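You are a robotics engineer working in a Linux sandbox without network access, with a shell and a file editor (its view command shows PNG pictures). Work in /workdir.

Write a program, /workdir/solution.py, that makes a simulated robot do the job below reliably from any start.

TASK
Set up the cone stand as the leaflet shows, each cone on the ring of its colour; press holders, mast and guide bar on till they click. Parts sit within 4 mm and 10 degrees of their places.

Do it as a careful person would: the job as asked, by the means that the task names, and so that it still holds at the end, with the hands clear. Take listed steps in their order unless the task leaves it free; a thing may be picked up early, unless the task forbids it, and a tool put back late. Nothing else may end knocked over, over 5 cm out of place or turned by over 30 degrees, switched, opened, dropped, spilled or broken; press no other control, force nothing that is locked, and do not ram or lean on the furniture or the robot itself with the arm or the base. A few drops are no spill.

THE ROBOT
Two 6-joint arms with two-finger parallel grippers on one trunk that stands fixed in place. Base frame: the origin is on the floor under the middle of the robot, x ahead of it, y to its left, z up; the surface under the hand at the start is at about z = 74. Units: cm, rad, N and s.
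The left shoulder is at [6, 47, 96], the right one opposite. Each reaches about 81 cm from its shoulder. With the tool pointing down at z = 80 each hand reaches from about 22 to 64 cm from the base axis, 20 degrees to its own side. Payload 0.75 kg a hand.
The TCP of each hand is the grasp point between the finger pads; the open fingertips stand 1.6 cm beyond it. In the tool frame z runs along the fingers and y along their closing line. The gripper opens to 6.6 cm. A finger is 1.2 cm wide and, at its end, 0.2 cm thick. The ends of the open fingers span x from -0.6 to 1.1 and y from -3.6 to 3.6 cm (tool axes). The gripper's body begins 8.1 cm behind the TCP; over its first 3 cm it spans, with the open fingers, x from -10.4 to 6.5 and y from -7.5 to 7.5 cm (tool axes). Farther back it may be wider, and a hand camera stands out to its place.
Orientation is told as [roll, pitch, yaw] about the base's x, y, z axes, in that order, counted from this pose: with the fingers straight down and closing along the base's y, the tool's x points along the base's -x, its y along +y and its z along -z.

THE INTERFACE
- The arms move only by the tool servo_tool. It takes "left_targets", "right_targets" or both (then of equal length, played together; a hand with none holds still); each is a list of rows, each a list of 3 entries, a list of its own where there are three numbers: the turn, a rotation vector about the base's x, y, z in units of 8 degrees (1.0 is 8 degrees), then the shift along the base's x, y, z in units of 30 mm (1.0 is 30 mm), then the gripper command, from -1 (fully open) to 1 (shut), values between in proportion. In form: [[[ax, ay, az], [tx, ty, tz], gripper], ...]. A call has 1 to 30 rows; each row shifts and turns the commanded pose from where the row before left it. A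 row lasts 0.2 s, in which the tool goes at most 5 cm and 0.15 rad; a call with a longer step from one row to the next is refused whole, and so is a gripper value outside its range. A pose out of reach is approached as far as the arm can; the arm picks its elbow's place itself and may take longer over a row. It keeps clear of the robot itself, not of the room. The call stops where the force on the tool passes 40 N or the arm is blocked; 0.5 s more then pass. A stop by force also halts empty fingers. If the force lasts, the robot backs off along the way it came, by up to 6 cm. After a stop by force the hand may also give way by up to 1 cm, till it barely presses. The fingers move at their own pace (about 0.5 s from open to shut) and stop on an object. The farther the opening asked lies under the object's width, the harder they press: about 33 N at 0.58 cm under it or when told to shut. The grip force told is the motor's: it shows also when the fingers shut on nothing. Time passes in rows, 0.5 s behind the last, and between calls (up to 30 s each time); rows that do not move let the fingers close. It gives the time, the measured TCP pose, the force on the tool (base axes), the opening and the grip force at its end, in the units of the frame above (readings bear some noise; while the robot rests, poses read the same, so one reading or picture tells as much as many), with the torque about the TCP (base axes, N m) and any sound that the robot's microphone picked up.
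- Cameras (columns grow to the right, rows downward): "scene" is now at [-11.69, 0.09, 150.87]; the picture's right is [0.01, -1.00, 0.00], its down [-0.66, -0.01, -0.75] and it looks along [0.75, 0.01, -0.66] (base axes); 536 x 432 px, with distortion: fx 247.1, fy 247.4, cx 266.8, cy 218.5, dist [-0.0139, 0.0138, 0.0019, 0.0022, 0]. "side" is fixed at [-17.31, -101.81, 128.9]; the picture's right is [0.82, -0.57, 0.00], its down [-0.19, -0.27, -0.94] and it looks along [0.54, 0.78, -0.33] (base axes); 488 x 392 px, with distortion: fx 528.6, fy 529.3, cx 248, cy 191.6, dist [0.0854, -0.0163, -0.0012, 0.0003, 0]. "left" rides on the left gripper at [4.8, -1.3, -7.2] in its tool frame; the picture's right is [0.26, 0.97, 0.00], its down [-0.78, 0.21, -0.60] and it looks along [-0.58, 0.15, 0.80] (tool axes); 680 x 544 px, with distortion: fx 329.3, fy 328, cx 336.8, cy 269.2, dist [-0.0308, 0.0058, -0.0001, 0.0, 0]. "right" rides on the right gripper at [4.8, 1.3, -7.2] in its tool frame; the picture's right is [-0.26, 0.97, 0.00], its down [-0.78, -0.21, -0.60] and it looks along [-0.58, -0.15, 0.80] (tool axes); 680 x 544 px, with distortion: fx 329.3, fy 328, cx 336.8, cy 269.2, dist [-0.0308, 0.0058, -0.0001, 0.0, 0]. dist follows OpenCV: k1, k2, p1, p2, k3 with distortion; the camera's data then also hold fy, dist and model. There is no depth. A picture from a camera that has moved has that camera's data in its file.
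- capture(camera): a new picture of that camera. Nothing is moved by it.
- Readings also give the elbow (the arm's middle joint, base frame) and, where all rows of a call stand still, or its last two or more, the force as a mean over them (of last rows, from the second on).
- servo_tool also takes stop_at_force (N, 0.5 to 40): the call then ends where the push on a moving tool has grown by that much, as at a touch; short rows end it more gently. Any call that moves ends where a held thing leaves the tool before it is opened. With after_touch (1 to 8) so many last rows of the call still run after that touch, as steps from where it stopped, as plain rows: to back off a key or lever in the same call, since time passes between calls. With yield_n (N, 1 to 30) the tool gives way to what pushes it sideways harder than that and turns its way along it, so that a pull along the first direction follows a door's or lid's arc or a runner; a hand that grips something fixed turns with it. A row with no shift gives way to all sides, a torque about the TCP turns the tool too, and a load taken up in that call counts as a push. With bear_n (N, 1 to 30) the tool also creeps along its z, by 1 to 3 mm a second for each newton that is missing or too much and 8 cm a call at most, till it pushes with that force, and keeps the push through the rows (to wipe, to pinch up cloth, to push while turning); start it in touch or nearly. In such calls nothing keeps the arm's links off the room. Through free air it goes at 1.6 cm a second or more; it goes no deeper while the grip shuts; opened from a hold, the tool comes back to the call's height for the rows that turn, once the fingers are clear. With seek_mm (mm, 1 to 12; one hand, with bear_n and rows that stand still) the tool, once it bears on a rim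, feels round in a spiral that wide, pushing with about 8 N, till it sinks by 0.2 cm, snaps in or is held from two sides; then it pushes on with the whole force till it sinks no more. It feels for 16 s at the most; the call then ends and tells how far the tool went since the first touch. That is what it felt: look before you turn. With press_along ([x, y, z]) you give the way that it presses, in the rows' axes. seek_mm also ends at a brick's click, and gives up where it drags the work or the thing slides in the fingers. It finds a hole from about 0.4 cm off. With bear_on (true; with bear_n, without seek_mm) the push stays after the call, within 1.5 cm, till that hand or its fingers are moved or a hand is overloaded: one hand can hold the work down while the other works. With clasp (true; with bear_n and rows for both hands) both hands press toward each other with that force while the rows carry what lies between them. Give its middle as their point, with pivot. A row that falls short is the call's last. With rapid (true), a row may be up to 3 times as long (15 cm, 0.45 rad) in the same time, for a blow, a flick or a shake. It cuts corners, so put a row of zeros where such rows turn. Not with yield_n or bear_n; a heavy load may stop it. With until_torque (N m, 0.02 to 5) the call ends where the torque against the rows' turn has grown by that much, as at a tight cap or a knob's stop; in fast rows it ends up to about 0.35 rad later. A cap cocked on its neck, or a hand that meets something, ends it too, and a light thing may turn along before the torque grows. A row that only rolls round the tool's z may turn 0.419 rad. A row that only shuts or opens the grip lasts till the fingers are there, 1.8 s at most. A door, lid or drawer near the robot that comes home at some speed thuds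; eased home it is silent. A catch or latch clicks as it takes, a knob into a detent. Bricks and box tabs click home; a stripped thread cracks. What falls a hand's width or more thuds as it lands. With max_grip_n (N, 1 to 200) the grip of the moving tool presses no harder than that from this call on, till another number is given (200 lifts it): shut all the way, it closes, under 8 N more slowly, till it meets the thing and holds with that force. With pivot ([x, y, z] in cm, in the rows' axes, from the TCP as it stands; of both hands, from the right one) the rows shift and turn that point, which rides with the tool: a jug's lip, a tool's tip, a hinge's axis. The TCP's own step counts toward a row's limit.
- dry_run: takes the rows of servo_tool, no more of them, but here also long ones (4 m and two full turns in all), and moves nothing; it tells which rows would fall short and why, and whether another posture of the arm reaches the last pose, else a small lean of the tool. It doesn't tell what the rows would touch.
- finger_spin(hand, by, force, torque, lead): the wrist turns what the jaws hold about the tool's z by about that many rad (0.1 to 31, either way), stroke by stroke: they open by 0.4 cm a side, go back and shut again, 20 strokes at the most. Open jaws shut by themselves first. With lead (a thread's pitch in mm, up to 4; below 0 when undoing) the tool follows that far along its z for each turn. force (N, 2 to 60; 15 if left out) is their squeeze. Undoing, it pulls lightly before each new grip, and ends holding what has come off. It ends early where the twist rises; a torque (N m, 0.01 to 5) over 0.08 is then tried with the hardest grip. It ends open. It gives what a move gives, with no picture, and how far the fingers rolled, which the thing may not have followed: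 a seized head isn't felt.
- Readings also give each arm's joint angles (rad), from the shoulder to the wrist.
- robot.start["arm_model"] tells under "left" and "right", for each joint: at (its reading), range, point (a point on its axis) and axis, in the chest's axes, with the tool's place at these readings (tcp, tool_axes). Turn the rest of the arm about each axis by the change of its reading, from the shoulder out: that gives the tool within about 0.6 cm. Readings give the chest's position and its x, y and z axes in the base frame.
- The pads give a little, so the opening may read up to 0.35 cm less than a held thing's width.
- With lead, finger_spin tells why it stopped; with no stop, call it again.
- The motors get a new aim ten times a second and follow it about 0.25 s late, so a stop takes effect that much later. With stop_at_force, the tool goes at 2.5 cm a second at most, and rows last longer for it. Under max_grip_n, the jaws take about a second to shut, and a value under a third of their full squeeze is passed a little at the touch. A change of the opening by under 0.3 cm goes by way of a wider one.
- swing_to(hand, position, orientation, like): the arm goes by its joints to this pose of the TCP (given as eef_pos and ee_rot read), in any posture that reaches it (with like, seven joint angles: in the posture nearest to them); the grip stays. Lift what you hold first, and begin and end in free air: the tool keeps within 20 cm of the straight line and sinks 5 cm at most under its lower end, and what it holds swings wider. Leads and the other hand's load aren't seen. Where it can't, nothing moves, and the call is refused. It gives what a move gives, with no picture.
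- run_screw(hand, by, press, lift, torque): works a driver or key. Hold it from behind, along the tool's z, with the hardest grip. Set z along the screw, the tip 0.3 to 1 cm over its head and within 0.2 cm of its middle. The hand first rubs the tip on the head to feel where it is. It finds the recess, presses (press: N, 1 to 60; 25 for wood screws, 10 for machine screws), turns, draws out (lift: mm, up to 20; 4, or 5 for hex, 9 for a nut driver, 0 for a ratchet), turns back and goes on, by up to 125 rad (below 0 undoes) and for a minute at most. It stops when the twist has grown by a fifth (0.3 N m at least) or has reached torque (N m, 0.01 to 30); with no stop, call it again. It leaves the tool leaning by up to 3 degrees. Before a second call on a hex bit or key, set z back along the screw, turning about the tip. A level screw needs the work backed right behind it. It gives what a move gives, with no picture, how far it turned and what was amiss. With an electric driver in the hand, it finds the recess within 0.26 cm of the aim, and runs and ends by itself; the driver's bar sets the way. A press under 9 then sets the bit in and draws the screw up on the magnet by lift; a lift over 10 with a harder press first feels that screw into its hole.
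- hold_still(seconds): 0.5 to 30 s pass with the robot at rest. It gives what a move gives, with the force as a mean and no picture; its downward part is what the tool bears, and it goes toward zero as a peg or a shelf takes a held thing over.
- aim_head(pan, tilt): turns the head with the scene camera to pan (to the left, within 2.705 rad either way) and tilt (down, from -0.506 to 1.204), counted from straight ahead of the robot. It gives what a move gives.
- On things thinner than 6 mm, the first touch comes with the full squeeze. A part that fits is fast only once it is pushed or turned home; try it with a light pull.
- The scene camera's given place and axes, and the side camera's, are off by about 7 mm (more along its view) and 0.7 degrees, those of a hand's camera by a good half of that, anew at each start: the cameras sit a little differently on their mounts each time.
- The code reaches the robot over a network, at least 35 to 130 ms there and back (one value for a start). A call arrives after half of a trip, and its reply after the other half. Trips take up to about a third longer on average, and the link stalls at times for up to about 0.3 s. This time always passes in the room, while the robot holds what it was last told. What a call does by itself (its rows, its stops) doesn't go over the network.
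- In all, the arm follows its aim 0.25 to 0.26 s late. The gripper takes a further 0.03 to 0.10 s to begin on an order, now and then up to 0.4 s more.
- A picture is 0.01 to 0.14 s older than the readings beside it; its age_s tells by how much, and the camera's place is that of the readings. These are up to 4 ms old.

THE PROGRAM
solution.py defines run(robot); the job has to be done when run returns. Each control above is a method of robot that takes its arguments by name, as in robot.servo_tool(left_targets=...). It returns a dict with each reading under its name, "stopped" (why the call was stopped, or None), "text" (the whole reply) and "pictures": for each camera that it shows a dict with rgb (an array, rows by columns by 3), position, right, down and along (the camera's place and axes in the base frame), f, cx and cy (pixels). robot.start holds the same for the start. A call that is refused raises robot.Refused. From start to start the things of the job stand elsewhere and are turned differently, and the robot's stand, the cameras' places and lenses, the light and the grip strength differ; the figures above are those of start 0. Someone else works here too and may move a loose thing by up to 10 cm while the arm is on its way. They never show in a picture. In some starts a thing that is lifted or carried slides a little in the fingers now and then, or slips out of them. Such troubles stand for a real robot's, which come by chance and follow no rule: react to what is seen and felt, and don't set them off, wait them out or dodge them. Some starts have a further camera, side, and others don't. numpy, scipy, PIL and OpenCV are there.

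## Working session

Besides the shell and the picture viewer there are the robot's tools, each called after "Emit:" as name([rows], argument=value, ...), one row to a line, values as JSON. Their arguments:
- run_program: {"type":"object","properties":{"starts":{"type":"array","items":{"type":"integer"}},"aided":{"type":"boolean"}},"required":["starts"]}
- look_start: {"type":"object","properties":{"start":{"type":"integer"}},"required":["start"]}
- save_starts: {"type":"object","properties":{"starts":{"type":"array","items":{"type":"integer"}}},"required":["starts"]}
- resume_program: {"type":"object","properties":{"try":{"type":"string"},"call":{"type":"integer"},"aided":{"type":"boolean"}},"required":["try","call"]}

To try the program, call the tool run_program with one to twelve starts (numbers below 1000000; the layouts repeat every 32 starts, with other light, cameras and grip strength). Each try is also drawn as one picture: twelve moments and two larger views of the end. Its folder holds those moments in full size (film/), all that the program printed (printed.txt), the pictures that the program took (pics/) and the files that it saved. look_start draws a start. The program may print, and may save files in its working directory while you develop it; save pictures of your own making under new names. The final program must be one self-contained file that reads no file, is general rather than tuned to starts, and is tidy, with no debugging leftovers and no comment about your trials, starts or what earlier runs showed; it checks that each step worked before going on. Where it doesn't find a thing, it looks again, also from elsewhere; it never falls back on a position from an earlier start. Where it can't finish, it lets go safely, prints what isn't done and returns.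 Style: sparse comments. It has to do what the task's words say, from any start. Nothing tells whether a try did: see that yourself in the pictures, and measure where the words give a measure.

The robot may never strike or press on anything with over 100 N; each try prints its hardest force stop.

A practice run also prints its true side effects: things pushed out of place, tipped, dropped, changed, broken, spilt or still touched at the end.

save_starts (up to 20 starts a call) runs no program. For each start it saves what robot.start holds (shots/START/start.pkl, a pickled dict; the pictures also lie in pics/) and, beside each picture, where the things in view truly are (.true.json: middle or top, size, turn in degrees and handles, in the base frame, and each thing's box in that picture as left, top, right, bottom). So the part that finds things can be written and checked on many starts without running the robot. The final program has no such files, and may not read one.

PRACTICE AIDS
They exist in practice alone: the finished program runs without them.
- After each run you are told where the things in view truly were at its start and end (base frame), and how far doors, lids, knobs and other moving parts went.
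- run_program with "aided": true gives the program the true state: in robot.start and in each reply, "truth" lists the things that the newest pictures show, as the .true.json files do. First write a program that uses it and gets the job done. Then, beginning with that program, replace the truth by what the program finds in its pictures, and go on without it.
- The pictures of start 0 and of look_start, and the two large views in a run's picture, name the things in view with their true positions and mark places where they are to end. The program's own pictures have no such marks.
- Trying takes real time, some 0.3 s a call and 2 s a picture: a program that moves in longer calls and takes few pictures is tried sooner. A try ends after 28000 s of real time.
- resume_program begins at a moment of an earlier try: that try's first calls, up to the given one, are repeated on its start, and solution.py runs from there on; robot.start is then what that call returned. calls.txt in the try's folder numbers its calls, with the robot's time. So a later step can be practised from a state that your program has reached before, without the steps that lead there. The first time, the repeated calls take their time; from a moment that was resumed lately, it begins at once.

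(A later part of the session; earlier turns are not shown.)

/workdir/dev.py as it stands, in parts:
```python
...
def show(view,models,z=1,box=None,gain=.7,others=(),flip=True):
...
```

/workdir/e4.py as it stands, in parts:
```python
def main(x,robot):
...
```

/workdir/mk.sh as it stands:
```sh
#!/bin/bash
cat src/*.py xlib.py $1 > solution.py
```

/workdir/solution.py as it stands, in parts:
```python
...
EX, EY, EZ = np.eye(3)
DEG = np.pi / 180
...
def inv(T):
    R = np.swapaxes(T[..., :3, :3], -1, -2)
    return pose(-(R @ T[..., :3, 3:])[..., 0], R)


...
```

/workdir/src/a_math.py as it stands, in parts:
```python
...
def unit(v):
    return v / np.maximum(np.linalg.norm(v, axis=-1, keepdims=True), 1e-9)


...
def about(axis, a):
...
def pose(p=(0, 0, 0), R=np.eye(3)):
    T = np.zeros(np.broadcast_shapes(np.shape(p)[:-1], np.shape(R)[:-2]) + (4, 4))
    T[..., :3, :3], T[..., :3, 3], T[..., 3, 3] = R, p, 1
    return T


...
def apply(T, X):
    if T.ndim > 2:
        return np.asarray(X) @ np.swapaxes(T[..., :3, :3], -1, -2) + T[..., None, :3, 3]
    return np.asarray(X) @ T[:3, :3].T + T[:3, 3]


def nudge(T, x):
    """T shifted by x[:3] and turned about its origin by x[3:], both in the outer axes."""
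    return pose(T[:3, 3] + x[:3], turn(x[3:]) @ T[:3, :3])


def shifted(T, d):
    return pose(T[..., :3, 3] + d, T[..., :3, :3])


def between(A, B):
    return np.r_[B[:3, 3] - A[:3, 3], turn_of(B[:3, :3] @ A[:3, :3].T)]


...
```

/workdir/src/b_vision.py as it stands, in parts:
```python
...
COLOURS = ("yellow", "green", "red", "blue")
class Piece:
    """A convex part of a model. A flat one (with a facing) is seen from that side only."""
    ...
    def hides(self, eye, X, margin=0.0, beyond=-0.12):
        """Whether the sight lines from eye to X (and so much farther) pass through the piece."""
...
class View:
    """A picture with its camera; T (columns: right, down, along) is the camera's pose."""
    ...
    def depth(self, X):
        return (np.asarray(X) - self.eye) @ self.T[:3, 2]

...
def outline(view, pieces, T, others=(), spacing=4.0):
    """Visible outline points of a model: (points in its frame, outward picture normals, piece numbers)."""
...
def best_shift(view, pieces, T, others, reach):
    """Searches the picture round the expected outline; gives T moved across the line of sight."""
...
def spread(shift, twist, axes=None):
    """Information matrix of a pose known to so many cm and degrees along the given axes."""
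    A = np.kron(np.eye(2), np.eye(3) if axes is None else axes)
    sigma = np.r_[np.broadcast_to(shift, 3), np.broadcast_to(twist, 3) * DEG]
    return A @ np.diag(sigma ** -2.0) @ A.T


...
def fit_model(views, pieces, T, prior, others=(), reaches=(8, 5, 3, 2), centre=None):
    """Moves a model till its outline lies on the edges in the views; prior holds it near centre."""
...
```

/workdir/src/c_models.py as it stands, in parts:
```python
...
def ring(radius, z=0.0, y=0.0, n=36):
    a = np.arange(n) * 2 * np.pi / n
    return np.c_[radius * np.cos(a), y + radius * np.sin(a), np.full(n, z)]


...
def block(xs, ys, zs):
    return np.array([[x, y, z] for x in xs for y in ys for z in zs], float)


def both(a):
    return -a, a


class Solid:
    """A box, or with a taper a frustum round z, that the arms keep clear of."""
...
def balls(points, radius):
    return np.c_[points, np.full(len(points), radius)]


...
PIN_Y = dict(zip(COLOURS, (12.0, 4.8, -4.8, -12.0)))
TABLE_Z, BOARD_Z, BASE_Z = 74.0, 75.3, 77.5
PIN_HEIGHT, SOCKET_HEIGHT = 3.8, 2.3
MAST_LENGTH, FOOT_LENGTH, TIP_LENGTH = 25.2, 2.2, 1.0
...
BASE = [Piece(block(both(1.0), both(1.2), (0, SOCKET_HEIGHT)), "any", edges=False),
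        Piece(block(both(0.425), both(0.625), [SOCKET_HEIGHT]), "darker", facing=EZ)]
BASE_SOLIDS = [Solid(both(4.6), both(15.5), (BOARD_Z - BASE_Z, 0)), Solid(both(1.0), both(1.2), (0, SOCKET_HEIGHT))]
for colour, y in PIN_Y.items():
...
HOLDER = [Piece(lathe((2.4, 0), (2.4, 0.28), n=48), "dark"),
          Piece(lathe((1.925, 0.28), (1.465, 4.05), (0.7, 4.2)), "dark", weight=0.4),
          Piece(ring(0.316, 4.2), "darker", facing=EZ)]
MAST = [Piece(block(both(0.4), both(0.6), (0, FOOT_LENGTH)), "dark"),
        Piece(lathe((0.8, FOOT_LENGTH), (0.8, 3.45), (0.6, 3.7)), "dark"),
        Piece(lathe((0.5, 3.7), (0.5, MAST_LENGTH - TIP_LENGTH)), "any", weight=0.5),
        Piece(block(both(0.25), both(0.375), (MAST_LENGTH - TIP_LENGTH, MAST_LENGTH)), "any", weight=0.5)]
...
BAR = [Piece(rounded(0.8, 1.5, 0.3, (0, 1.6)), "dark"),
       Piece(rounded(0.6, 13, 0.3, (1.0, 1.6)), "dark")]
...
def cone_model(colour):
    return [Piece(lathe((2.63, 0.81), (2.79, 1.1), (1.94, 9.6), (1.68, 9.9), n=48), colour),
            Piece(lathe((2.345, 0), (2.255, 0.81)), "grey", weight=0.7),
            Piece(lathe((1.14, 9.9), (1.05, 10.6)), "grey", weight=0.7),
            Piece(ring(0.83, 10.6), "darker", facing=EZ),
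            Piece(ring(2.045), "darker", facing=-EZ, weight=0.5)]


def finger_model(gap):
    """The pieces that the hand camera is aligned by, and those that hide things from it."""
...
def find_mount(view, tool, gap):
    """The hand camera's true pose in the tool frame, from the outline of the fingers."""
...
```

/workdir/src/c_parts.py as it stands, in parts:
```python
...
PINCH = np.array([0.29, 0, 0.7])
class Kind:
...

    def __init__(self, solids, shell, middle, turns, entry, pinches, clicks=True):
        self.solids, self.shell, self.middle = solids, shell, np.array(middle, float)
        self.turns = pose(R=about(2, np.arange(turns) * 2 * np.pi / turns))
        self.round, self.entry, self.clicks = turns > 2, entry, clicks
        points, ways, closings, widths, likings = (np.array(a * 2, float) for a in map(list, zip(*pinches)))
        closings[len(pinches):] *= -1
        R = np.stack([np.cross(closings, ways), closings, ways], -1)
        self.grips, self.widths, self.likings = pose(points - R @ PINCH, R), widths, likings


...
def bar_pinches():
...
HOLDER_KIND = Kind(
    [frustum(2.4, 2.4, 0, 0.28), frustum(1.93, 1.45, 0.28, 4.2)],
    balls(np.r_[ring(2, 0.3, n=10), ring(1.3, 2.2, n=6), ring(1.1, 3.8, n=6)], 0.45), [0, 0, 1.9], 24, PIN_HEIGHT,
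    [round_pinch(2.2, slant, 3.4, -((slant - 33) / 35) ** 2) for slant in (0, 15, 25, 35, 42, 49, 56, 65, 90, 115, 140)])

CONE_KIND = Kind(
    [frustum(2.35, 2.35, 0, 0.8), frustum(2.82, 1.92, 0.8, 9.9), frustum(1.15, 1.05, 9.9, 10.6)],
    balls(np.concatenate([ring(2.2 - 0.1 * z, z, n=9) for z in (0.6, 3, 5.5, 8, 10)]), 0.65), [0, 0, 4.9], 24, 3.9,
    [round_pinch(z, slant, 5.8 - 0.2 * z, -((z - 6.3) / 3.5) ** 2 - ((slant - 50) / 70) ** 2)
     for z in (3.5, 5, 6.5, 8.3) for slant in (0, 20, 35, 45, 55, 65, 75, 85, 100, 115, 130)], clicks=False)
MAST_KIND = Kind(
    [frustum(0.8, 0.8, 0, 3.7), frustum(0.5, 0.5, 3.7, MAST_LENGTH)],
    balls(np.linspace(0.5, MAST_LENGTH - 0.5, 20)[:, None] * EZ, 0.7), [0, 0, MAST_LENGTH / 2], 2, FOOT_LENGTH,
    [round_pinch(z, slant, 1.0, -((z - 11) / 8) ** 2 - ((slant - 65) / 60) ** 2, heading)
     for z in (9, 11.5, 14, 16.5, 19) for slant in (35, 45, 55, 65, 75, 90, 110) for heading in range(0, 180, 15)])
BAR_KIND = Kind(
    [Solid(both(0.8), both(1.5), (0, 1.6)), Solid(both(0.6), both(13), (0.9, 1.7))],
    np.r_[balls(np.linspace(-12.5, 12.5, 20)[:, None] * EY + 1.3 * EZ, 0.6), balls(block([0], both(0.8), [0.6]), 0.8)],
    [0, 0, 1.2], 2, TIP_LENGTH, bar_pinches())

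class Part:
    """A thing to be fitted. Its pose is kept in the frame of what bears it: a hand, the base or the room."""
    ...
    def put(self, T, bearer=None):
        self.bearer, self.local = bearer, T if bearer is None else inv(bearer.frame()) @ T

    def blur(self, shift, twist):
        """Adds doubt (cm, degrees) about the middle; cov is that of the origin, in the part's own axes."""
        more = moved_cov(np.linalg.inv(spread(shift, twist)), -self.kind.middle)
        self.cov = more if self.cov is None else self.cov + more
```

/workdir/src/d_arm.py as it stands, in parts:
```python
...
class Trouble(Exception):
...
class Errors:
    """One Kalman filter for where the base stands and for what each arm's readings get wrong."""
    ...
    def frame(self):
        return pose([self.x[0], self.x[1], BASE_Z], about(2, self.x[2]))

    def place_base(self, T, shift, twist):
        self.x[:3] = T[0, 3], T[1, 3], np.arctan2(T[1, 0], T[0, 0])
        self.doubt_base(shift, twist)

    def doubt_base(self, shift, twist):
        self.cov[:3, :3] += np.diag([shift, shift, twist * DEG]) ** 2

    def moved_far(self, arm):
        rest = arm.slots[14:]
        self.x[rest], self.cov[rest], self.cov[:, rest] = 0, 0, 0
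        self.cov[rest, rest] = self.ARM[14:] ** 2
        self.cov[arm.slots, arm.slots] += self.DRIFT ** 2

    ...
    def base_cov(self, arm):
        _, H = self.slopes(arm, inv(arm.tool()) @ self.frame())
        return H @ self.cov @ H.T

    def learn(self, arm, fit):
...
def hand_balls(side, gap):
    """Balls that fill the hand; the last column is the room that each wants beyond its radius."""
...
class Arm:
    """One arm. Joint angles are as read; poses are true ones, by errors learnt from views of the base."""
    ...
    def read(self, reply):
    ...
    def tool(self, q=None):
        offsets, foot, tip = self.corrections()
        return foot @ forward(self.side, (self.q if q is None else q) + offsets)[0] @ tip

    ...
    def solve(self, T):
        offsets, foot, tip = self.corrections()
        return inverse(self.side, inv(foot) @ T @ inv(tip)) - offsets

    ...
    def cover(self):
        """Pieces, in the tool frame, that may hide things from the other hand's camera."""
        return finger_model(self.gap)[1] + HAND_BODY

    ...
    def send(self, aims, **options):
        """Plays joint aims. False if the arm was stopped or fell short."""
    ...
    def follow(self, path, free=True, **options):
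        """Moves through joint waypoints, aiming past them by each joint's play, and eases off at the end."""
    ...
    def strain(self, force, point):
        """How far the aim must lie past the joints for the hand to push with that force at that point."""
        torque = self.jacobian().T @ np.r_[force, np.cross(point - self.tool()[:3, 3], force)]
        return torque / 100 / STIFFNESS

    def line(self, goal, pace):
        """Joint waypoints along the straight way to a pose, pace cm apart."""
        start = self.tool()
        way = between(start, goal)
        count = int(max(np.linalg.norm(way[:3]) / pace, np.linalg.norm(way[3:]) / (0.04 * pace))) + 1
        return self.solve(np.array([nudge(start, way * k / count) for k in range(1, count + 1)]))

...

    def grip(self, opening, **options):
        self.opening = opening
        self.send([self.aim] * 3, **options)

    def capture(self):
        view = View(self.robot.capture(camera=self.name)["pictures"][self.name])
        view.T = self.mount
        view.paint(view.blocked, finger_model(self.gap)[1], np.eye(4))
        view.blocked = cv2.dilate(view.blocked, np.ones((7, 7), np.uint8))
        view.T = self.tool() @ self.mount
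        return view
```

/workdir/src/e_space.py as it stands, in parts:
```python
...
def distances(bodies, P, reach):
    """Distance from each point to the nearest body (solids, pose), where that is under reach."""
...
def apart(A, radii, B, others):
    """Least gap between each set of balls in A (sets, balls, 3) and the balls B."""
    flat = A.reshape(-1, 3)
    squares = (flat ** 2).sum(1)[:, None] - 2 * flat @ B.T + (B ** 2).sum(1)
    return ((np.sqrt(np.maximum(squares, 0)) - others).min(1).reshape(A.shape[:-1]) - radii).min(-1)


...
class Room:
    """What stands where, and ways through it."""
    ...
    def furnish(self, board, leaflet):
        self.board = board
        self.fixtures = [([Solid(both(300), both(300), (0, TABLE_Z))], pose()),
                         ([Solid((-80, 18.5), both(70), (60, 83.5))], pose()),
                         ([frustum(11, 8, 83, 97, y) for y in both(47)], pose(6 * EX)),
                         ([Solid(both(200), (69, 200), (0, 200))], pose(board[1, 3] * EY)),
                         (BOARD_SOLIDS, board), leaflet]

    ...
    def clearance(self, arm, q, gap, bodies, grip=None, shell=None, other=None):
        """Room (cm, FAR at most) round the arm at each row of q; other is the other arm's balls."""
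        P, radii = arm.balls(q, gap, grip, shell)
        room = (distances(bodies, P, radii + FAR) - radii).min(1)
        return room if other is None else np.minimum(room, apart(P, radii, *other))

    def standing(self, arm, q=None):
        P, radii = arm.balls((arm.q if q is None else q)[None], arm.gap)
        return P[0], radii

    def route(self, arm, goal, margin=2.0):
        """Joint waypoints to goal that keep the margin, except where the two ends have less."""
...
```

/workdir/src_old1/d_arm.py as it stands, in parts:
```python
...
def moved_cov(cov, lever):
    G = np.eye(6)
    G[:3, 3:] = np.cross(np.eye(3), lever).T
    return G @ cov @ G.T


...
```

```bash
cd /workdir; python3 - <<'E'
s=open('src/c_parts.py').read()
s=s.replace('def __init__(self, solids, shell, middle, turns, entry, pinches, clicks=True):','def __init__(self, solids, shell, middle, turns, entry, openings, pinches, clicks=True):')
s=s.replace("        self.round, self.entry, self.clicks = turns > 2, entry, clicks\n","        self.round, self.entry, self.clicks = turns > 2, entry, clicks\n        self.wide, self.narrow = openings\n")
s=s.replace("24, PIN_HEIGHT,\n    [","24, PIN_HEIGHT,\n    (5.8, 5.0), [").replace("24, 3.9,\n    [","24, 3.9,\n    (6.6, 6.2), [").replace("2, FOOT_LENGTH,\n    [","2, FOOT_LENGTH,\n    (3.4, 3.0), [").replace("TIP_LENGTH, bar_pinches())","TIP_LENGTH, (3.6, 3.4), bar_pinches())")
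open('src/c_parts.py','w').write(s)
s=open('src/d_arm.py').read()
i=s.index('    def line(self'); j=s.index('    def grip(self')
s=s[:i]+'''    def line(self, goal, pace, start=None):
        """Joint waypoints along the straight way to a pose, pace cm apart."""
        start = self.tool() if start is None else start
        way = between(start, goal)
        count = int(max(np.linalg.norm(way[:3]) / pace, np.linalg.norm(way[3:]) / (0.04 * pace))) + 1
        return self.solve(np.array([nudge(start, way * k / count) for k in range(1, count + 1)]))

    def settle(self, goal, within, tries=3):
        """Corrects the hand's place till the readings show it there; gives what is left (cm)."""
        for left in range(tries, -1, -1):
            miss = between(self.tool(), goal)
            miss = np.linalg.norm(miss[:3]) + 6 * np.linalg.norm(miss[3:])
            if miss < within or not left or not self.follow([self.solve(goal)]):
                return miss

'''+s[j:]
open('src/d_arm.py','w').write(s)
E
cat > src/f_plan.py <<'E'


# ---------------------------------------------------------------- choosing grips and viewpoints

BACK = 7.0
PARKED = np.array([0.0, -0.35, 1.75, 0.0, 1.5, 0.0])


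def backed(T, d):
    return T @ pose(-d * EZ)


def best_first(scores, count):
    """Indices of the highest finite scores."""
    order = np.argsort(-scores, axis=None)[:count]
    return [np.unravel_index(i, scores.shape) for i in order if np.isfinite(scores.flat[i])]


def rate_stops(room, arm, tools, gap, bodies, lift, back=BACK, other=None):
    """Scores tool poses that the open hand comes to, or leaves, along its fingers; it must also reach lift higher."""
    shape, tools = tools.shape[:-2], tools.reshape(-1, 4, 4)
    stops = arm.solve(np.array([tools, backed(tools, back * 0.4), backed(tools, back), shifted(tools, lift * EZ)]))
    ease = arm.ease(stops).min(0)
    good = np.flatnonzero((ease > 0) & (np.abs(stops - stops[0]).max((0, 2)) < 0.7))
    clear = np.full(len(tools), 1.0)
    for q, wanted in zip(stops, (0, 0.1, 0.4)):
        if len(good):
            clear[good] = np.minimum(clear[good], room.clearance(arm, q[good], gap, bodies, other=other) - wanted)
            good = good[clear[good] > 0]
    scores = np.full(len(tools), -np.inf)
    scores[good] = np.sqrt(ease[good]) + 2 * np.sqrt(clear[good]) - 0.1 * np.abs(stops[0, good, 3])
    return scores.reshape(shape)


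def rate_picks(room, arm, part):
    """Scores, by grip and turn, for taking a part from where it lies."""
    kind = part.kind
    tools = part.T @ kind.turns @ kind.grips[:, None]
    return rate_stops(room, arm, tools, kind.wide, room.bodies(), 4.5) + kind.likings[:, None] / 2


def rate_seats(room, arm, part, seat, grips=None):
    """Scores, by grip and turn, for lowering a part into a seat and letting go of it."""
    kind = part.kind
    tools = seat @ kind.turns @ (kind.grips if grips is None else grips)[:, None]
    bodies = room.bodies([part]) + [(kind.solids, seat)]
    scores = rate_stops(room, arm, tools, kind.narrow, bodies, kind.entry + 2.2, 4.5)
    return scores + kind.likings[:, None] / 2 if grips is None else scores


def plan_handover(room, giver, part, held, wishes):
    """Where to hold a part out and how the other hand takes it: (score, giver's joints, grip, turn), or None.

    held is the giver's grip, wishes are scores for the taker's grips."""
    kind, taker = part.kind, giver.other
    turns = np.arange(0, len(kind.turns), 1 + len(kind.turns) // 12)
    pairs = np.array([(g, t) for g, in best_first(wishes, 24 if kind.round else 200) for t in turns]).reshape(-1, 2)
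    if not len(pairs):
        return None
    grips = kind.turns[pairs[:, 1]] @ kind.grips[pairs[:, 0]]
    mine, theirs = (hand_balls(arm.side, kind.wide) for arm in (giver, taker))
    gaps = np.min([apart(apply(backed(grips, d), theirs[:, :3]), theirs[:, 3] + theirs[:, 4],
                         apply(held, mine[:, :3]), mine[:, 3] + mine[:, 4]) for d in (0, 3)], 0)
    own = np.min([distances([(kind.solids, pose())], apply(backed(grips, d), theirs[:, :3]), 9) - theirs[:, 3] - theirs[:, 4]
                  for d in (0, 3)], (0, 2))
    worth = np.where((gaps > 0.5) & (own > 0.1), wishes[pairs[:, 0]] + np.minimum(gaps, 2.5) / 2, -np.inf)
    chosen = [i for i, in best_first(worth, 60)]
    if not chosen:
        return None
    pairs, grips, worth = pairs[chosen], grips[chosen], worth[chosen]

    base = room.errors.frame()[:3, 3]
    spots = np.c_[room.random.uniform(max(base[0] - 21, 27), base[0] - 3, 2500), room.random.uniform(-14, 14, 2500),
                  room.random.uniform(90, 106, 2500)]
    R = Rotation.from_quat(room.random.normal(size=(2500, 4))).as_matrix()
    stations = pose(spots - R @ kind.middle, R)
    q = giver.solve(stations @ held)
    ease = np.minimum(giver.ease(q), giver.ease(giver.solve(backed(stations @ held, 5))))
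    stations, q, ease, spots = (a[ease > 0.3] for a in (stations, q, ease, spots))
    if not len(q):
        return None
    bodies = room.bodies([part])
    clear = room.clearance(giver, q, kind.wide, bodies, held, kind.shell)
    tools = stations[:, None] @ grips
    taking = np.minimum(taker.ease(taker.solve(tools)), taker.ease(taker.solve(backed(tools, BACK))))
    scores = worth + taking + (ease - spots[:, 2] / 20 + 4.5 - 0.15 * np.abs(q[:, 3]))[:, None]
    for s, g in best_first(np.where((taking > 0.3) & (clear > 2.2)[:, None], scores, -np.inf), 40):
        there = room.standing(giver, q[s])
        stops = taker.solve(np.array([backed(tools[s, g], d) for d in (0, 3, BACK)]))
        arms = apart(*(a[:, -12:] if a.ndim > 1 else a[-12:] for a in taker.balls(stops, kind.wide)), *there)
        if np.ptp(stops, axis=0).max() < 0.7 and arms.min() > 1.5 \
                and room.clearance(taker, stops, kind.wide, bodies).min() > 2:
            return scores[s, g], q[s], pairs[g, 0], pairs[g, 1]
    return None


def plan_view(room, arm, points, distance, along, insist=1.0):
    """Joints from which the hand camera sees the points, from about that far and along about that direction."""
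    target, eye = points.mean(0), arm.mount[:3, 3]
    sight = arm.mount[:3, :3] @ unit(np.array([0, -0.3, 1]))
    heading, tilt, roll, scale = (a.ravel() for a in np.meshgrid(
        np.arange(0, 360, 15), np.arange(0, 91, 15), (0, 60, -60, 120, -120, 180), (0.85, 1, 1.25, 1.6)))
    R = about(2, heading * DEG) @ about(1, np.pi - tilt * DEG) @ about(2, roll * DEG)
    tools = pose(target - (R @ (eye + (distance * scale)[:, None] * sight)[..., None])[..., 0], R)
    q = arm.solve(tools)
    scores = np.minimum(arm.ease(q), 0.6) + 2 * insist * (R @ sight) @ unit(along) - 2 * np.abs(np.log(scale))
    scores = np.where(arm.ease(q) > 0.1, scores - 0.08 * np.abs(q - arm.q).sum(1), -np.inf)
    chosen = [i for i, in best_first(scores, 500)]
    if not chosen:
        return None
    tools, q, scores = tools[chosen], q[chosen], scores[chosen]
    bodies, other = room.bodies(), room.standing(arm.other)
    clear = room.clearance(arm, q, arm.gap, bodies, other=other)
    if clear.max() < 1.5:
        return None
    tools, q, scores = (a[clear >= min(clear.max(), 2.2)] for a in (tools, q, scores))
    local, eyes = apply(inv(tools), points), apply(tools, [eye])
    C = apply(inv(arm.mount), local)
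    seen = (np.abs(C[..., :2]) < C[..., 2:] * [0.9, 0.7]).all(-1)
    for piece in finger_model(arm.gap)[1]:
        seen &= ~piece.hides(eye, local.reshape(-1, 3), 0.2).reshape(seen.shape)
    rays = points[:, None] + unit(eyes - points)[:, :, None] * np.r_[1.8:8:1.0, 8.5:0.8 * distance:1.5][:, None]
    seen &= distances(bodies, rays, 0.5).min(-1) > 0.05
    seen &= apart(rays.reshape(seen.size, -1, 3), 0, other[0], other[1] - 0.3).reshape(seen.shape) > 0
    return q[np.argmax(scores + 5 * seen.mean(1))]
E
cat > src/h_job.py <<'E'


# ---------------------------------------------------------------- seeing and moving

class Rig:
    """Both arms with their cameras, and what they know of the room."""

    def __init__(self, robot):
        self.robot, self.errors = robot, Errors()
        self.room = Room(self.errors)
        self.left, self.right = self.arms = [Arm(robot, name, self.errors) for name in ("left", "right")]
        self.left.other, self.right.other = self.right, self.left
        self.holders = [Part("a holder", HOLDER_KIND, HOLDER) for _ in COLOURS]
        self.cones = [Part(f"the {colour} cone", CONE_KIND, cone_model(colour)) for colour in COLOURS]
        self.mast, self.bar = Part("the mast", MAST_KIND, MAST), Part("the guide bar", BAR_KIND, BAR)
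        self.room.parts = self.parts = self.holders + self.cones + [self.mast, self.bar]

    def hiders(self, view, arm=None, but=None):
        things = [(p.pieces, p.T) for p in self.parts if p.known and p is not but]
        things += [(a.cover(), a.tool()) for a in self.arms if a is not arm]
        return things + [(BASE + BASE_BODY, self.errors.frame())] * (but is not None)

    def sight_base(self, arm, view):
        """Learns from the base in a hand's picture. None if too little of it should show."""
        B, others = self.errors.frame(), self.hiders(view, arm)
        X = outline(view, BASE, B, others)[0]
        if len(X) < 60:
            return None
        cov = moved_cov(self.errors.base_cov(arm), B[:3, :3] @ X.mean(0))
        reach = np.clip(3 * np.sqrt(np.trace(cov[:3, :3])) * view.K[0, 0] / view.depth(apply(B, X.mean(0))), 6, 75)
        for reach in (reach, 50) if reach < 30 else (reach,):
            start = best_shift(view, BASE, B, others, reach) if reach > 8 else B
            steps = (20, 14, 9, 5, 3, 2, 2) if reach > 20 else (7, 4, 2, 2)
            fit = fit_model([view], BASE, start, spread(2, 4), others, steps, B)
            if fit.support > 0.55 and fit.count > 45:
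                learnt = self.errors.learn(arm, fit)
                if not learnt and fit.support > 0.7 and fit.count > 100:
                    self.errors.doubt_base(1.5, 5)
                    self.errors.moved_far(arm)
                    learnt = self.errors.learn(arm, fit)
                view.T = arm.tool() @ arm.mount
                return learnt
        return False

    def measure(self, part, view, arm, shift, twist):
        """Fits a part that may be off by so many cm and degrees. None if too little of it should show."""
        T, others = part.T, self.hiders(view, arm, part)
        X = outline(view, part.pieces, T, others)[0]
        if len(X) < 25:
            return None
        axes = np.kron(np.eye(2), T[:3, :3])
        cov = part.cov + moved_cov(np.linalg.inv(spread(shift, twist)), -part.kind.middle)
        near = moved_cov(cov, X.mean(0))
        reach = np.clip(2 * np.sqrt(np.trace(near[:3, :3])) * view.K[0, 0] / view.depth(apply(T, X.mean(0))), 4, 60)
        start = best_shift(view, part.pieces, T, others, reach) if reach > 9 else T
        steps = (14, 9, 6, 4, 2, 2) if reach > 9 else (7, 4, 2, 2)
        fit = fit_model([view], part.pieces, start, np.linalg.inv(axes @ cov @ axes.T), others, steps, T)
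        self.last_fit = fit
        if fit.support < 0.42 or fit.count < 18:
            return False
        part.put(fit.T, part.bearer)
        part.cov = axes.T @ np.linalg.inv(fit.info) @ axes
        return True

    def look(self, arm):
        """Takes a hand's picture and learns from all it shows; gives the picture and the parts found in it."""
        view = arm.capture()
        view.base, view.found = self.sight_base(arm, view), {}
        for part in self.parts:
            if part.known and not part.fitted:
                doubt = (0.05, 0.7) if part.bearer is arm else (0.2, 1)
                view.found[part] = self.measure(part, view, arm, *doubt)
        return view

    def check(self, arm, went):
        if arm.load and arm.gap < 0.25:
            raise Trouble(f"{arm.load.name} left the hand")
        if not went:
            raise Trouble(f"the {arm.name} arm was stopped: {arm.reply['stopped'] or 'out of reach'}")

    def travel(self, arm, goal):
        chain = self.room.route(arm, goal)
        if chain is None:
            raise Trouble(f"no free way for the {arm.name} arm")
        path = []
        for a, b in zip(chain, chain[1:]):
            count = int(np.abs((b - a) * [1.5, 1.5, 1.2, 0.8, 0.8, 0.6]).max() / (0.07 if arm.load else 0.1)) + 3
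            ramp = np.cumsum(np.minimum(np.minimum(np.arange(count), np.arange(count)[::-1]) + 1, 3))
            path += list(a + (b - a) * (ramp / ramp[-1])[:, None])
        went = arm.follow(path)
        if np.abs(chain[-1] - chain[0]).max() > 0.12:
            self.errors.moved_far(arm)
        self.check(arm, went)

    def slide(self, arm, *goals, pace=1.2, **options):
        """Goes along straight lines through the poses."""
        path = np.concatenate([arm.line(b, pace, a) for a, b in zip((None,) + goals, goals)])
        if arm.ease(path).min() < min(arm.ease(arm.q), -0.25) - 0.01:
            raise Trouble(f"the {arm.name} arm can't reach")
        self.check(arm, arm.follow(path, **options))

    def park(self, arm):
        if np.abs(arm.q - PARKED).max() > 0.1:
            self.travel(arm, PARKED)

    def view(self, arm, points, distance, along, insist=1.0):
        q = plan_view(self.room, arm, points, distance, np.array(along, float), insist)
        if q is None:
            raise Trouble(f"no place for the {arm.name} camera")
        self.travel(arm, q)
        return self.look(arm)

    def calibrate(self, arm):
        pic = self.robot.start.get("pictures", {}).get(arm.name)
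        arm.mount, support = find_mount(View(pic or self.robot.capture(camera=arm.name)["pictures"][arm.name]), arm.told, arm.gap)

    def study_base(self, arm):
        for middle, distance, along in ((-5 * arm.side, 25, (0.5, 0.45 * arm.side, -1)), (-8 * arm.side, 19, (0.5, arm.side, -0.75))):
            points = apply(self.errors.frame(), np.r_[ring(3, 0, middle + 3.6, 5), ring(3, 0, middle - 3.6, 5)])
            self.view(arm, points, distance, along)
E
python3 - <<'E'
s=open('/workdir/src/c_models.py').read()
s=s.replace("BASE_SOLIDS = [","BASE_BODY = [Piece(block(both(4.5), both(15.3), (BOARD_Z - BASE_Z, -0.3)), \"any\")]\nBASE_SOLIDS = [")
open('/workdir/src/c_models.py','w').write(s)
E
cat > xlib.py <<'E'


import pickle, time
np.set_printoptions(precision=2,suppress=True,linewidth=170)
LOG=[]
class Spy:
    def __init__(s,r): s._r=r; s.start=r.start; s.truth={}; s.Refused=r.Refused; s.note(r.start); s.cap=None
    def note(s,rep): s.last=rep.get('truth') or getattr(s,'last',[])
    def __getattr__(s,n):
        f=getattr(s._r,n)
        def g(**k):
            rep=f(**k); s.note(rep)
            if n=='capture': s.cap=rep
            return rep
        return g
def tr(rig,name,near=None):
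    c=[t for t in rig.robot.last if name in t['name']]
    if not c: return None
    t=c[0] if near is None else min(c,key=lambda t:np.linalg.norm(np.array(t['centre'])-near))
    return t['centre'],t['tilt'],t['yaw']
def truth_survey(rig,T):
    b=[t for t in T if t['name']=='stand base'][0]['centre']; B=pose([b[0],b[1],77.5]); rig.errors.place_base(B,0,0)
    rig.room.furnish(pose([b[0]-5.5,b[1],75.3]),([Solid((0,15),both(30),(0,27))],pose([b[0]+13,b[1],74],about(1,.33))))
    H=[t for t in T if t['name']=='cone holder']
    for p,t in zip(rig.holders,H): p.put(pose(np.array(t['centre'])-[0,0,2.1])); p.blur(.5,5)
    C=sorted([t for t in T if t['name']=='overlock cone'],key=lambda t:-t['centre'][1])
    return B,C
_look=Rig.look
def look(self,arm,tag=''):
    W=arm.tool(); t0=time.process_time(); v=_look(self,arm); m=between(W,arm.tool())
    print('  look',len(LOG),arm.name,tag,'base',v.base,m[:3],np.degrees(m[3:]),{p.name[4:9]:f for p,f in v.found.items() if f is not None},f'{time.process_time()-t0:.1f}s')
    LOG.append(dict(tag=tag,cam=arm.name,pic=dict(self.robot.cap['pictures'][arm.name]),T=v.T,tool=arm.tool(),gap=arm.gap,truth=self.robot.last,B=self.errors.frame(),parts=[p.T if p.known else None for p in self.parts],other=(arm.other.tool(),arm.other.gap)))
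    return v
Rig.look=look
def rep(a,goal=None,tag=''):
    r=a.reply; m=between(goal,a.tool()) if goal is not None else np.zeros(6)
    print(f"{tag:8s}{a.name[0]} t{r['clock']} miss",m[:3],np.degrees(m[3:]).round(1),'F',r[a.name+'_contact_force'],'gap',a.gap,r['stopped'] or '',a.heard); a.heard=[]
def run(robot):
    rig=Rig(Spy(robot))
    try: main(rig)
    finally: pickle.dump(LOG,open('log.pkl','wb'))
E
cat > sim.py <<'E'
# offline stand-in robot for planner tests
from dev import *
exec(open('xlib.py').read())
class Fake:
    Refused=Exception
    def __init__(s,n): s.start=start(n); s.start['truth']=things(n)
def rig_for(n):
    rig=Rig(Spy(Fake(n)))
    for a in rig.arms:
        v=View(rig.robot.start['pictures'][a.name]); a.mount=inv(a.told)@v.read; a.q=PARKED.copy()
    return rig
E
cat > t11.py <<'E'
from sim import *
for n in (10,1,31,25,28,14,21,0):
    rig=rig_for(n); B,C=truth_survey(rig,things(n)); room=rig.room
    for h,c,col in zip(rig.holders,rig.cones,COLOURS):
        h.put(B@pose([0,PIN_Y[col],0])); c.put(B@pose([0,PIN_Y[col],.28]))
    rig.mast.put(B@pose([-10.5,12.7,-.9],about(0,np.pi/2))); rig.bar.put(B@pose([-16.3,0,-2]))
    print(n,B[:2,3])
    for part,seat in ((rig.mast,B@pose([0,0,.1])),(rig.bar,B@pose([0,0,24.3]))):
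        t0=time.time(); S={}
        for a in rig.arms:
            here=rate_picks(room,a,part); there=rate_seats(room,a,part,seat); S[a]=here,there.max(1)
            tot=here+there.max(1)[:,None]; b=best_first(tot,1)
            msg=''
            if b:
                g,k=b[0]; G=part.kind.grips[g]; msg=f'score {tot[g,k]:.2f} pinch {apply(G,PINCH)} pickz {(part.T@part.kind.turns[k]@G)[:3,2]} seatz {(seat@part.kind.turns[there[g].argmax()]@G)[:3,2]} camup {(seat@G)[2,0]>0}'
            print('  ',part.name,a.name,np.isfinite(here).sum(),np.isfinite(there).sum(),np.isfinite(tot).sum(),msg,f'{time.time()-t0:.1f}')
        if part is rig.bar:
            for a in rig.arms:
                b=best_first(S[a][0],1)
                if b:
                    g,k=b[0]; t0=time.time(); r=plan_handover(room,a,part,part.kind.turns[k]@part.kind.grips[g],S[a.other][1])
                    print('     handover from',a.name,apply(part.kind.grips[g],PINCH),r and (r[0],np.degrees(r[1]),apply(part.kind.grips[r[2]],PINCH),part.kind.grips[r[2]][:3,2]),f'{time.time()-t0:.1f}')
        part.put(seat)
E
python3 t11.py
```

```text
10 [48.  -9.5]
   the mast left 2 169 0  0.0
   the mast right 37 406 9 score 4.55 pinch [ 0.  0. 14.] pickz [-0.    0.57 -0.82] seatz [ 0.    0.82 -0.57] camup False 0.1
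   the guide bar left 126 70 8 score 2.61 pinch [ 0.  -6.4  1.3] pickz [-0.   -0.77 -0.64] seatz [-0.   -0.77 -0.64] camup False 0.0
   the guide bar right 272 185 136 score 4.27 pinch [0.  2.6 1.3] pickz [ 0.    0.34 -0.94] seatz [ 0.    0.34 -0.94] camup True 0.1
     handover from left [0.  2.6 1.3] (np.float64(5.5228242118959265), array([50.09, 26.97, 80.9 ,  6.97, 53.48, 87.66]), array([0. , 2.6, 1.3]), array([ 0.  , -0.64, -0.77])) 0.1
     handover from right [0.  2.6 1.3] (np.float64(5.230314225803191), array([ 66.92,  39.88,  63.91, -17.43,  48.1 , -94.4 ]), array([0. , 3.4, 1.3]), array([ 0.94, -0.34,  0.  ])) 0.1
1 [43.  -9.5]
   the mast left 7 205 0  0.0
   the mast right 38 431 9 score 4.42 pinch [ 0.  0. 14.] pickz [-0.    0.57 -0.82] seatz [ 0.    0.82 -0.57] camup False 0.1
   the guide bar left 110 93 4 score 1.23 pinch [  0.  -10.2   1.3] pickz [-0.   -0.5  -0.87] seatz [-0.   -0.5  -0.87] camup False 0.0
   the guide bar right 236 230 192 score 4.60 pinch [ 0.  -2.6  1.3] pickz [-0.   -0.17 -0.98] seatz [ 0.    0.17 -0.98] camup True 0.1
     handover from left [0.  2.6 1.3] (np.float64(5.258522722120895), array([ 74.13,   6.69, 116.32, -34.86,  54.42, -90.51]), array([ 0. , -3.4,  1.3]), array([1., 0., 0.])) 0.1
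     handover from right [0.  2.6 1.3] (np.float64(5.1520540432181905), array([ 58.85,  35.53,  64.84,  17.61,  69.73, -14.09]), array([0. , 3.4, 1.3]), array([ 0.94, -0.34,  0.  ])) 0.1
31 [48.   5.5]
   the mast left 24 376 1 score 3.15 pinch [ 0.  0. 19.] pickz [-0.  0. -1.] seatz [-0. -1. -0.] camup False 0.1
   the mast right 22 244 9 score 4.55 pinch [ 0.  0. 14.] pickz [-0.    0.57 -0.82] seatz [ 0.    0.82 -0.57] camup False 0.1
   the guide bar left 250 151 60 score 4.14 pinch [0. 0. 1.] pickz [-0.   -0.64 -0.77] seatz [-0.   -0.64 -0.77] camup False 0.1
   the guide bar right 160 91 16 score 3.00 pinch [0.  6.4 1.3] pickz [ 0.    0.77 -0.64] seatz [ 0.    0.77 -0.64] camup False 0.1
     handover from left [0.  2.6 1.3] (np.float64(5.257056982874666), array([56.97, 36.74, 65.39, 21.42, 82.34, 21.01]), array([ 0. , -3.4,  1.3]), array([0.94, 0.34, 0.  ])) 0.1
     handover from right [ 0.  -2.6  1.3] (np.float64(5.3368087826509365), array([55.32, 40.37, 61.15, 28.01, 72.02,  1.28]), array([ 0. , -3.4,  1.3]), array([1., 0., 0.])) 0.1
25 [53.   0.5]
   the mast left 12 256 0  0.0
   the mast right 26 229 9 score 4.49 pinch [ 0.  0. 14.] pickz [-0.    0.57 -0.82] seatz [ 0.    0.82 -0.57] camup False 0.1
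   the guide bar left 192 85 10 score 2.97 pinch [0.  6.4 1.3] pickz [ 0.   -0.77 -0.64] seatz [ 0.   -0.77 -0.64] camup False 0.0
   the guide bar right 186 82 8 score 2.89 pinch [ 0.  -6.4  1.3] pickz [ 0.    0.77 -0.64] seatz [ 0.    0.77 -0.64] camup False 0.1
     handover from left [ 0.  -2.6  1.3] (np.float64(5.156437862771352), array([  59.62,   43.48,   56.49,    7.3 ,   40.93, -111.81]), array([ 0. , -3.4,  1.3]), array([0.94, 0.34, 0.  ])) 0.1
     handover from right [ 0.  -2.6  1.3] (np.float64(5.143326233739181), array([  56.61,   22.95,   80.54,    3.53,   71.34, -131.08]), array([0. , 3.4, 1.3]), array([ 0.94, -0.34,  0.  ])) 0.1
28 [53.  10.5]
   the mast left 26 365 1 score 3.26 pinch [ 0.  0. 19.] pickz [-0.  0. -1.] seatz [-0. -1. -0.] camup False 0.1
   the mast right 8 89 0  0.1
   the guide bar left 260 139 46 score 4.20 pinch [0.  2.6 1.3] pickz [ 0.   -0.64 -0.77] seatz [ 0.   -0.64 -0.77] camup True 0.1
   the guide bar right 90 36 0  0.1
     handover from left [0.  2.6 1.3] (np.float64(5.098176148304295), array([ 66.77,  37.46,  75.06, -43.81,  50.4 ,  82.31]), array([ 0. , -3.4,  1.3]), array([0.94, 0.34, 0.  ])) 0.1
     handover from right [0.  2.6 1.3] (np.float64(5.326753972397769), array([  65.82,   17.9 ,   97.62,  -12.97,   30.3 , -144.66]), array([ 0. , -2.6,  1.3]), array([ 0.  ,  0.64, -0.77])) 0.1
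14 [58.   5.5]
   the mast left 13 271 0  0.0
   the mast right 8 96 0  0.1
   the guide bar left 200 76 2 score 1.57 pinch [ 0.  10.2  1.3] pickz [ 0.   -0.77 -0.64] seatz [ 0.   -0.77 -0.64] camup False 0.0
   the guide bar right 104 29 0  0.1
     handover from left [ 0.  -2.6  1.3] (np.float64(5.20158110499391), array([  62.17,   41.54,   68.28,  -41.26,   49.49, -104.22]), array([ 0. , -3.4,  1.3]), array([0.94, 0.34, 0.  ])) 0.0
     handover from right [0.  2.6 1.3] (np.float64(5.232782830947481), array([  58.53,   18.  ,   96.07,  -10.71,   33.48, -128.33]), array([0. , 3.4, 1.3]), array([1., 0., 0.])) 0.1
21 [58.   0.5]
   the mast left 5 190 0  0.0
   the mast right 17 177 3 score 3.45 pinch [ 0.   0.  16.5] pickz [-0.    0.26 -0.97] seatz [ 0.    0.97 -0.26] camup False 0.1
   the guide bar left 160 52 0  0.0
   the guide bar right 152 48 0  0.1
     handover from left [ 0.  -2.6  1.3] (np.float64(5.185829371406162), array([ 66.42,  42.23,  78.87, -76.98,  47.88, -70.26]), array([ 0. , -3.4,  1.3]), array([1., 0., 0.])) 0.0
     handover from right [ 0.  -2.6  1.3] (np.float64(5.242457426850345), array([  52.55,   25.53,   79.49,   11.27,   58.13, -149.3 ]), array([0. , 3.4, 1.3]), array([1., 0., 0.])) 0.0
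0 [58.   0.5]
   the mast left 5 190 0  0.0
   the mast right 17 176 3 score 3.45 pinch [ 0.   0.  16.5] pickz [-0.    0.26 -0.97] seatz [ 0.    0.97 -0.26] camup False 0.1
   the guide bar left 160 52 0  0.0
   the guide bar right 152 48 0  0.1
     handover from left [0.  2.6 1.3] (np.float64(5.185854609342308), array([ 66.4 ,  42.19,  78.92, -77.  ,  47.86, -70.25]), array([ 0. , -3.4,  1.3]), array([1., 0., 0.])) 0.0
     handover from right [ 0.  -2.6  1.3] (np.float64(5.242449961584261), array([  52.55,   25.57,   79.41,   11.26,   58.17, -149.28]), array([0. , 3.4, 1.3]), array([1., 0., 0.])) 0.0
```

```bash
cd /workdir; cat > src/i_job.py <<'E'


# ---------------------------------------------------------------- the job

class Job(Rig):
    def take(self, arm, part, grip, width):
        """Grips a part, lying or held out, after a look from close by. False if it wasn't where it was thought."""
        kind, giver = part.kind, part.bearer if part.bearer in self.arms else None
        arm.grip(kind.wide)
        planned = part.T @ grip
        self.travel(arm, arm.solve(backed(planned, BACK)))
        if not self.look(arm).found[part]:
            return False
        goal = part.T @ grip
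        self.slide(arm, backed(goal, 4.5), backed(goal, 1.2))
        self.slide(arm, goal, pace=0.6)
        if arm.settle(goal, 0.25) > 0.9:
            raise Trouble(f"the hand didn't get to {part.name}")
        arm.grip(0)
        part.put(part.T, arm)
        part.local[1, 3] -= apply(part.local, apply(grip, PINCH))[1]
        part.blur(0.25, 3)
        arm.load = part
        if giver:
            giver.load = None
            giver.grip(kind.wide)
            self.slide(giver, backed(giver.tool(), 5))
        else:
            self.slide(arm, shifted(arm.tool(), 4 * EZ))
        return True
E
cat > e7.py <<'E'
def run(robot):
    rig=Job(Spy(robot))
    try: main(rig)
    finally: pickle.dump(LOG,open('log.pkl','wb'))
def main(rig):
    room=rig.room; L,R=rig.arms
    B,C=truth_survey(rig,rig.robot.start['truth'])
    for a in rig.arms: rig.calibrate(a)
    for p,t in zip([rig.cones[i] for i in (1,3,2,0)],C): p.put(pose(np.array(t['centre'])-[0,0,5.3])); p.blur(.5,5)
    rig.mast.put(B@pose([-10.5,12.7,-.9],about(0,np.pi/2))); rig.bar.put(B@pose([-16.3,0,-2])); rig.mast.blur(.5,3); rig.bar.blur(.5,3)
    rig.park(R); rig.study_base(L); rig.park(L); rig.study_base(R); rep(R)
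    part=rig.mast; seat=B@pose([0,0,.1]); a=R
    ghosts=[Part('g',CONE_KIND,[]) for c in COLOURS]
    for g,c in zip(ghosts,COLOURS): g.put(B@pose([0,PIN_Y[c],.28])); g.fitted=True
    room.parts=rig.parts+ghosts
    here=rate_picks(room,a,part); there=rate_seats(room,a,part,seat); g,k=best_first(here+there.max(1)[:,None],1)[0]
    grip=part.kind.turns[k]@part.kind.grips[g]; print(apply(grip,PINCH),tr(rig,'mast'))
    print(rig.take(a,part,grip,1)); rep(a,None,'taken'); print(tr(rig,'mast'),part.middle)
    rig.look(a,'lifted'); print(tr(rig,'mast'),part.middle,'grip change',between(grip,inv(part.local)))
    sc=rate_seats(room,a,part,seat,inv(part.local)[None])[0]; print(sc); seat=seat@part.kind.turns[sc.argmax()]
    hover=lambda dz,dx=0,dy=0: shifted(rig.errors.frame()@inv(B)@seat,[dx,dy,2.2+dz])@inv(part.local)
    rig.travel(a,a.solve(hover(2))); rep(a,hover(2),'over'); rig.look(a,'over'); print(tr(rig,'mast'),part.middle)
    pts=apply(B,np.r_[ring(1,2.3,0,4),ring(.8,5,0,4),ring(.8,7,0,4),ring(3.4,0,4.8,6),ring(3.4,0,-4.8,6)])
    rig.view(L,pts,17,(1,-.15,-.55),3); print(tr(rig,'mast'),part.middle,'foot',part.T[:3,3])
    rig.slide(a,hover(.5),pace=.5); a.settle(hover(.5),.1); rep(a,hover(.5),'hover'); rig.look(L,'hover'); print(tr(rig,'mast'),part.middle,'foot',part.T[:3,3]-B[:3,3])
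    for dx,dy in ((.3,0),(0,.3),(-.2,0),(0,-.2),(.1,.1),(0,0),(0,0)):
        rig.slide(a,hover(.3,dx,dy),pace=.5)
        for i in range(5):
            e=(part.T[:3,3]-rig.errors.frame()[:3,3])-[dx,dy,2.6]; print('     e',e)
            if np.linalg.norm(e[:2])<.06: break
            a.follow([a.solve(shifted(a.tool(),-e))])
        a.follow(a.line(shifted(a.tool(),[0,0,-.8]),.3),free=False); rep(a,None,'down'); print('  try',dx,dy,'foot',part.T[:3,3]-rig.errors.frame()[:3,3],tr(rig,'mast'),tr(rig,'base'))
        rig.look(L,'down'); print('   seen foot',part.T[:3,3]-rig.errors.frame()[:3,3],'axis',part.T[:3,2],part.T[:3,1])
        if part.T[2,3]-77.5<2.0: break
    for F in (3,3,6,6,10,10,15,20,25,30):
        T=part.T; ideal=pose(T[:3,3],seat[:3,:3])@inv(part.local); s=a.strain(np.array([0,0,-F*1.]),T[:3,3]); aim=a.solve(ideal)+s+np.sign(s)*np.minimum(a.play,np.abs(s)*2)
        a.send(list(np.linspace(a.aim,aim,4)[1:])+[aim]); h=list(a.heard); rep(a,None,f'F{F}'); print('    foot',part.T[:3,3]-rig.errors.frame()[:3,3],tr(rig,'mast'),tr(rig,'base'))
        if h: print(a.reply['text']); break
    rig.look(L,'pressed'); a.send([a.q]*2); a.grip(3); a.load=None; part.put(part.T); rig.slide(a,backed(a.tool(),5)); rig.look(L,'free'); print(tr(rig,'mast'),tr(rig,'base'),part.T[:3,3]-rig.errors.frame()[:3,3])
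    rig.look(a,'free')
E
./mk.sh e7.py
```

```text
(no output)
```

Emit:
run_program(starts=[25], aided=true)

```text
start 25: the program ran to its end; ended at 101 s after 47 calls; force stops 0; side effects: none; picture: runs/011_start25/film.png
truly, at the start (base frame, cm): overlock cone middle [58.0, -21.0, 80.6], turned -90.0 degrees; overlock cone middle [57.0, 29.1, 80.6], turned 65.0 degrees; overlock cone middle [41.0, -18.0, 80.6], turned 60.0 degrees; overlock cone middle [44.0, 37.1, 79.3], turned -170.0 degrees; cone holder middle [33.1, 28.9, 77.4], turned -48.0 degrees; cone holder middle [46.6, 22.0, 77.4], turned -22.0 degrees; cone holder middle [45.0, -34.7, 76.1], turned 150.0 degrees; cone holder middle [33.1, -29.9, 77.4], turned 58.0 degrees; stand mast middle [42.5, 0.6, 76.6], turned -120.0 degrees; guide bar middle [36.7, 0.5, 76.3], turned -90.0 degrees; cone stand board middle [47.5, 0.5, 75.3], turned -90.0 degrees; stand base middle [53.0, 0.5, 78.3], turned -90.0 degrees
truly, at the end (base frame, cm): overlock cone middle [58.0, -21.0, 80.6], turned -90.0 degrees; overlock cone middle [57.0, 29.1, 80.6], turned 65.0 degrees; overlock cone middle [41.0, -18.0, 80.6], turned 60.0 degrees; overlock cone middle [44.0, 37.1, 79.3], turned -170.0 degrees; cone holder middle [33.1, 28.9, 77.4], turned -48.0 degrees; cone holder middle [46.6, 22.0, 77.4], turned -22.0 degrees; cone holder middle [45.0, -34.7, 76.1], turned 150.0 degrees; cone holder middle [33.1, -29.9, 77.4], turned 58.0 degrees; stand mast middle [53.0, 0.5, 90.3], turned 88.0 degrees; guide bar middle [36.7, 0.5, 76.3], turned -90.0 degrees; cone stand board middle [47.5, 0.5, 75.3], turned -90.0 degrees; stand base middle [53.0, 0.5, 78.3], turned -90.0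 degrees; cone stand leaflet middle [78.7, 8.5, 87.3], turned -101.0 degrees
0.4  -0.34] [-2.5  1.1  1. ] F [2.7, 1.1, -1.3] gap 0.9  []
  look 6 right over base None [0. 0. 0.] [0. 0. 0.] {} 0.0s
([53.5, 0.8, 94.0], 1, 90.0) [53.53  0.6  94.04]
  look 7 left  base True [-0.01  0.07 -0.05] [-0.14 -0.14 -0.01] {'yello': True, 'blue ': False, 'mast': True} 0.3s
([53.5, 0.8, 93.9], 2, 90.0) [53.54  0.8  93.97] foot [53.31  0.64 81.37]
hover   r t81.7 miss [-0.02  0.01 -0.05] [-0.1  0.4  0.1] F [2.1, 1.5, -1.4] gap 0.9  []
  look 8 left hover base True [-0.    0.02  0.  ] [ 0.01 -0.01 -0.01] {'yello': True, 'blue ': False, 'mast': True} 0.2s
([52.9, 0.5, 92.8], 1, 89.0) [53.06  0.51 92.8 ] foot [-0.03 -0.01  2.7 ]
     e [-0.08 -0.05  0.24]
     e [-0.18 -0.04  0.09]
     e [-0.3  -0.11 -0.01]
     e [ 0.01 -0.08 -0.09]
     e [-0.06  0.13  0.23]
down    r t93.7 miss [0. 0. 0.] [0. 0. 0.] F [-3.1, -1.7, -1.1] gap 0.9  []
  try 0.3 0 foot [ 0.19 -0.11  1.67] ([53.4, 0.6, 91.8], 2, 89.0) ([53.0, 0.5, 78.3], 0, -90.0)
  look 9 left down base True [ 0.01 -0.03  0.08] [-0.02  0.01  0.  ] {'yello': True, 'blue ': False, 'mast': True} 0.3s
   seen foot [ 0.25 -0.02  1.64] axis [0.02 0.01 1.  ] [ 0.   -1.    0.01]
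F3      r t95.5 miss [0. 0. 0.] [0. 0. 0.] F [5.1, 2.7, 2.4] gap 0.9  ['snap']
    foot [ 0.04 -0.38  0.18] ([53.0, 0.5, 90.3], 0, 88.0) ([53.0, 0.5, 78.3], 0, -90.0)
clock: 95.5
left_eef_pos: [45.97, 0.98, 84.87]
left_ee_rot: [0.094, -0.78, -0.099]
left_contact_force: [0.2, -1.6, -0.5]
left_torque: [0.04, 0.04, 0.03]
left_finger_gap: 6.6
left_finger_force: 0.0
left_joint angles: [1.063, 0.829, 0.0, 1.185, -0.897, 0.934, 1.489]
left_elbow: [18.85, 24.21, 112.11]
right_eef_pos: [53.08, -0.04, 97.61]
right_ee_rot: [-0.447, -1.527, 2.056]
right_contact_force: [5.1, 2.7, 2.4]
right_torque: [0.08, -0.16, 0.01]
right_finger_gap: 0.9
right_finger_force: 25.7
right_joint angles: [0.515, 0.902, 0.0, 1.061, 1.724, 1.117, -2.011]
right_elbow: [29.79, -33.66, 110.04]
right joints allow a turn about the tool's z of: [5.061, -1.047]
chest position: [0.01, 0.0, 95.99]
chest axes: [[1.0, 0.0, 0.0], [0.0, 1.0, 0.0], [0.0, 0.0, 1.0]]
head pan, tilt: [0.065, 0.737]
heard: snap
  look 10 left pressed base True [ 0. -0. -0.] [-0.   -0.04  0.01] {'yello': True, 'blue ': False, 'mast': True} 0.3s
  look 11 left free base True [ 0. -0. -0.] [-0.02 -0.01 -0.  ] {'yello': True, 'blue ': False, 'mast': True} 0.3s
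([53.0, 0.5, 90.3], 0, 88.0) ([53.0, 0.5, 78.3], 0, -90.0) [0.36 0.03 0.1 ]
  look 12 right free base None [0. 0. 0.] [0. 0. 0.] {'mast': True} 0.1s
```

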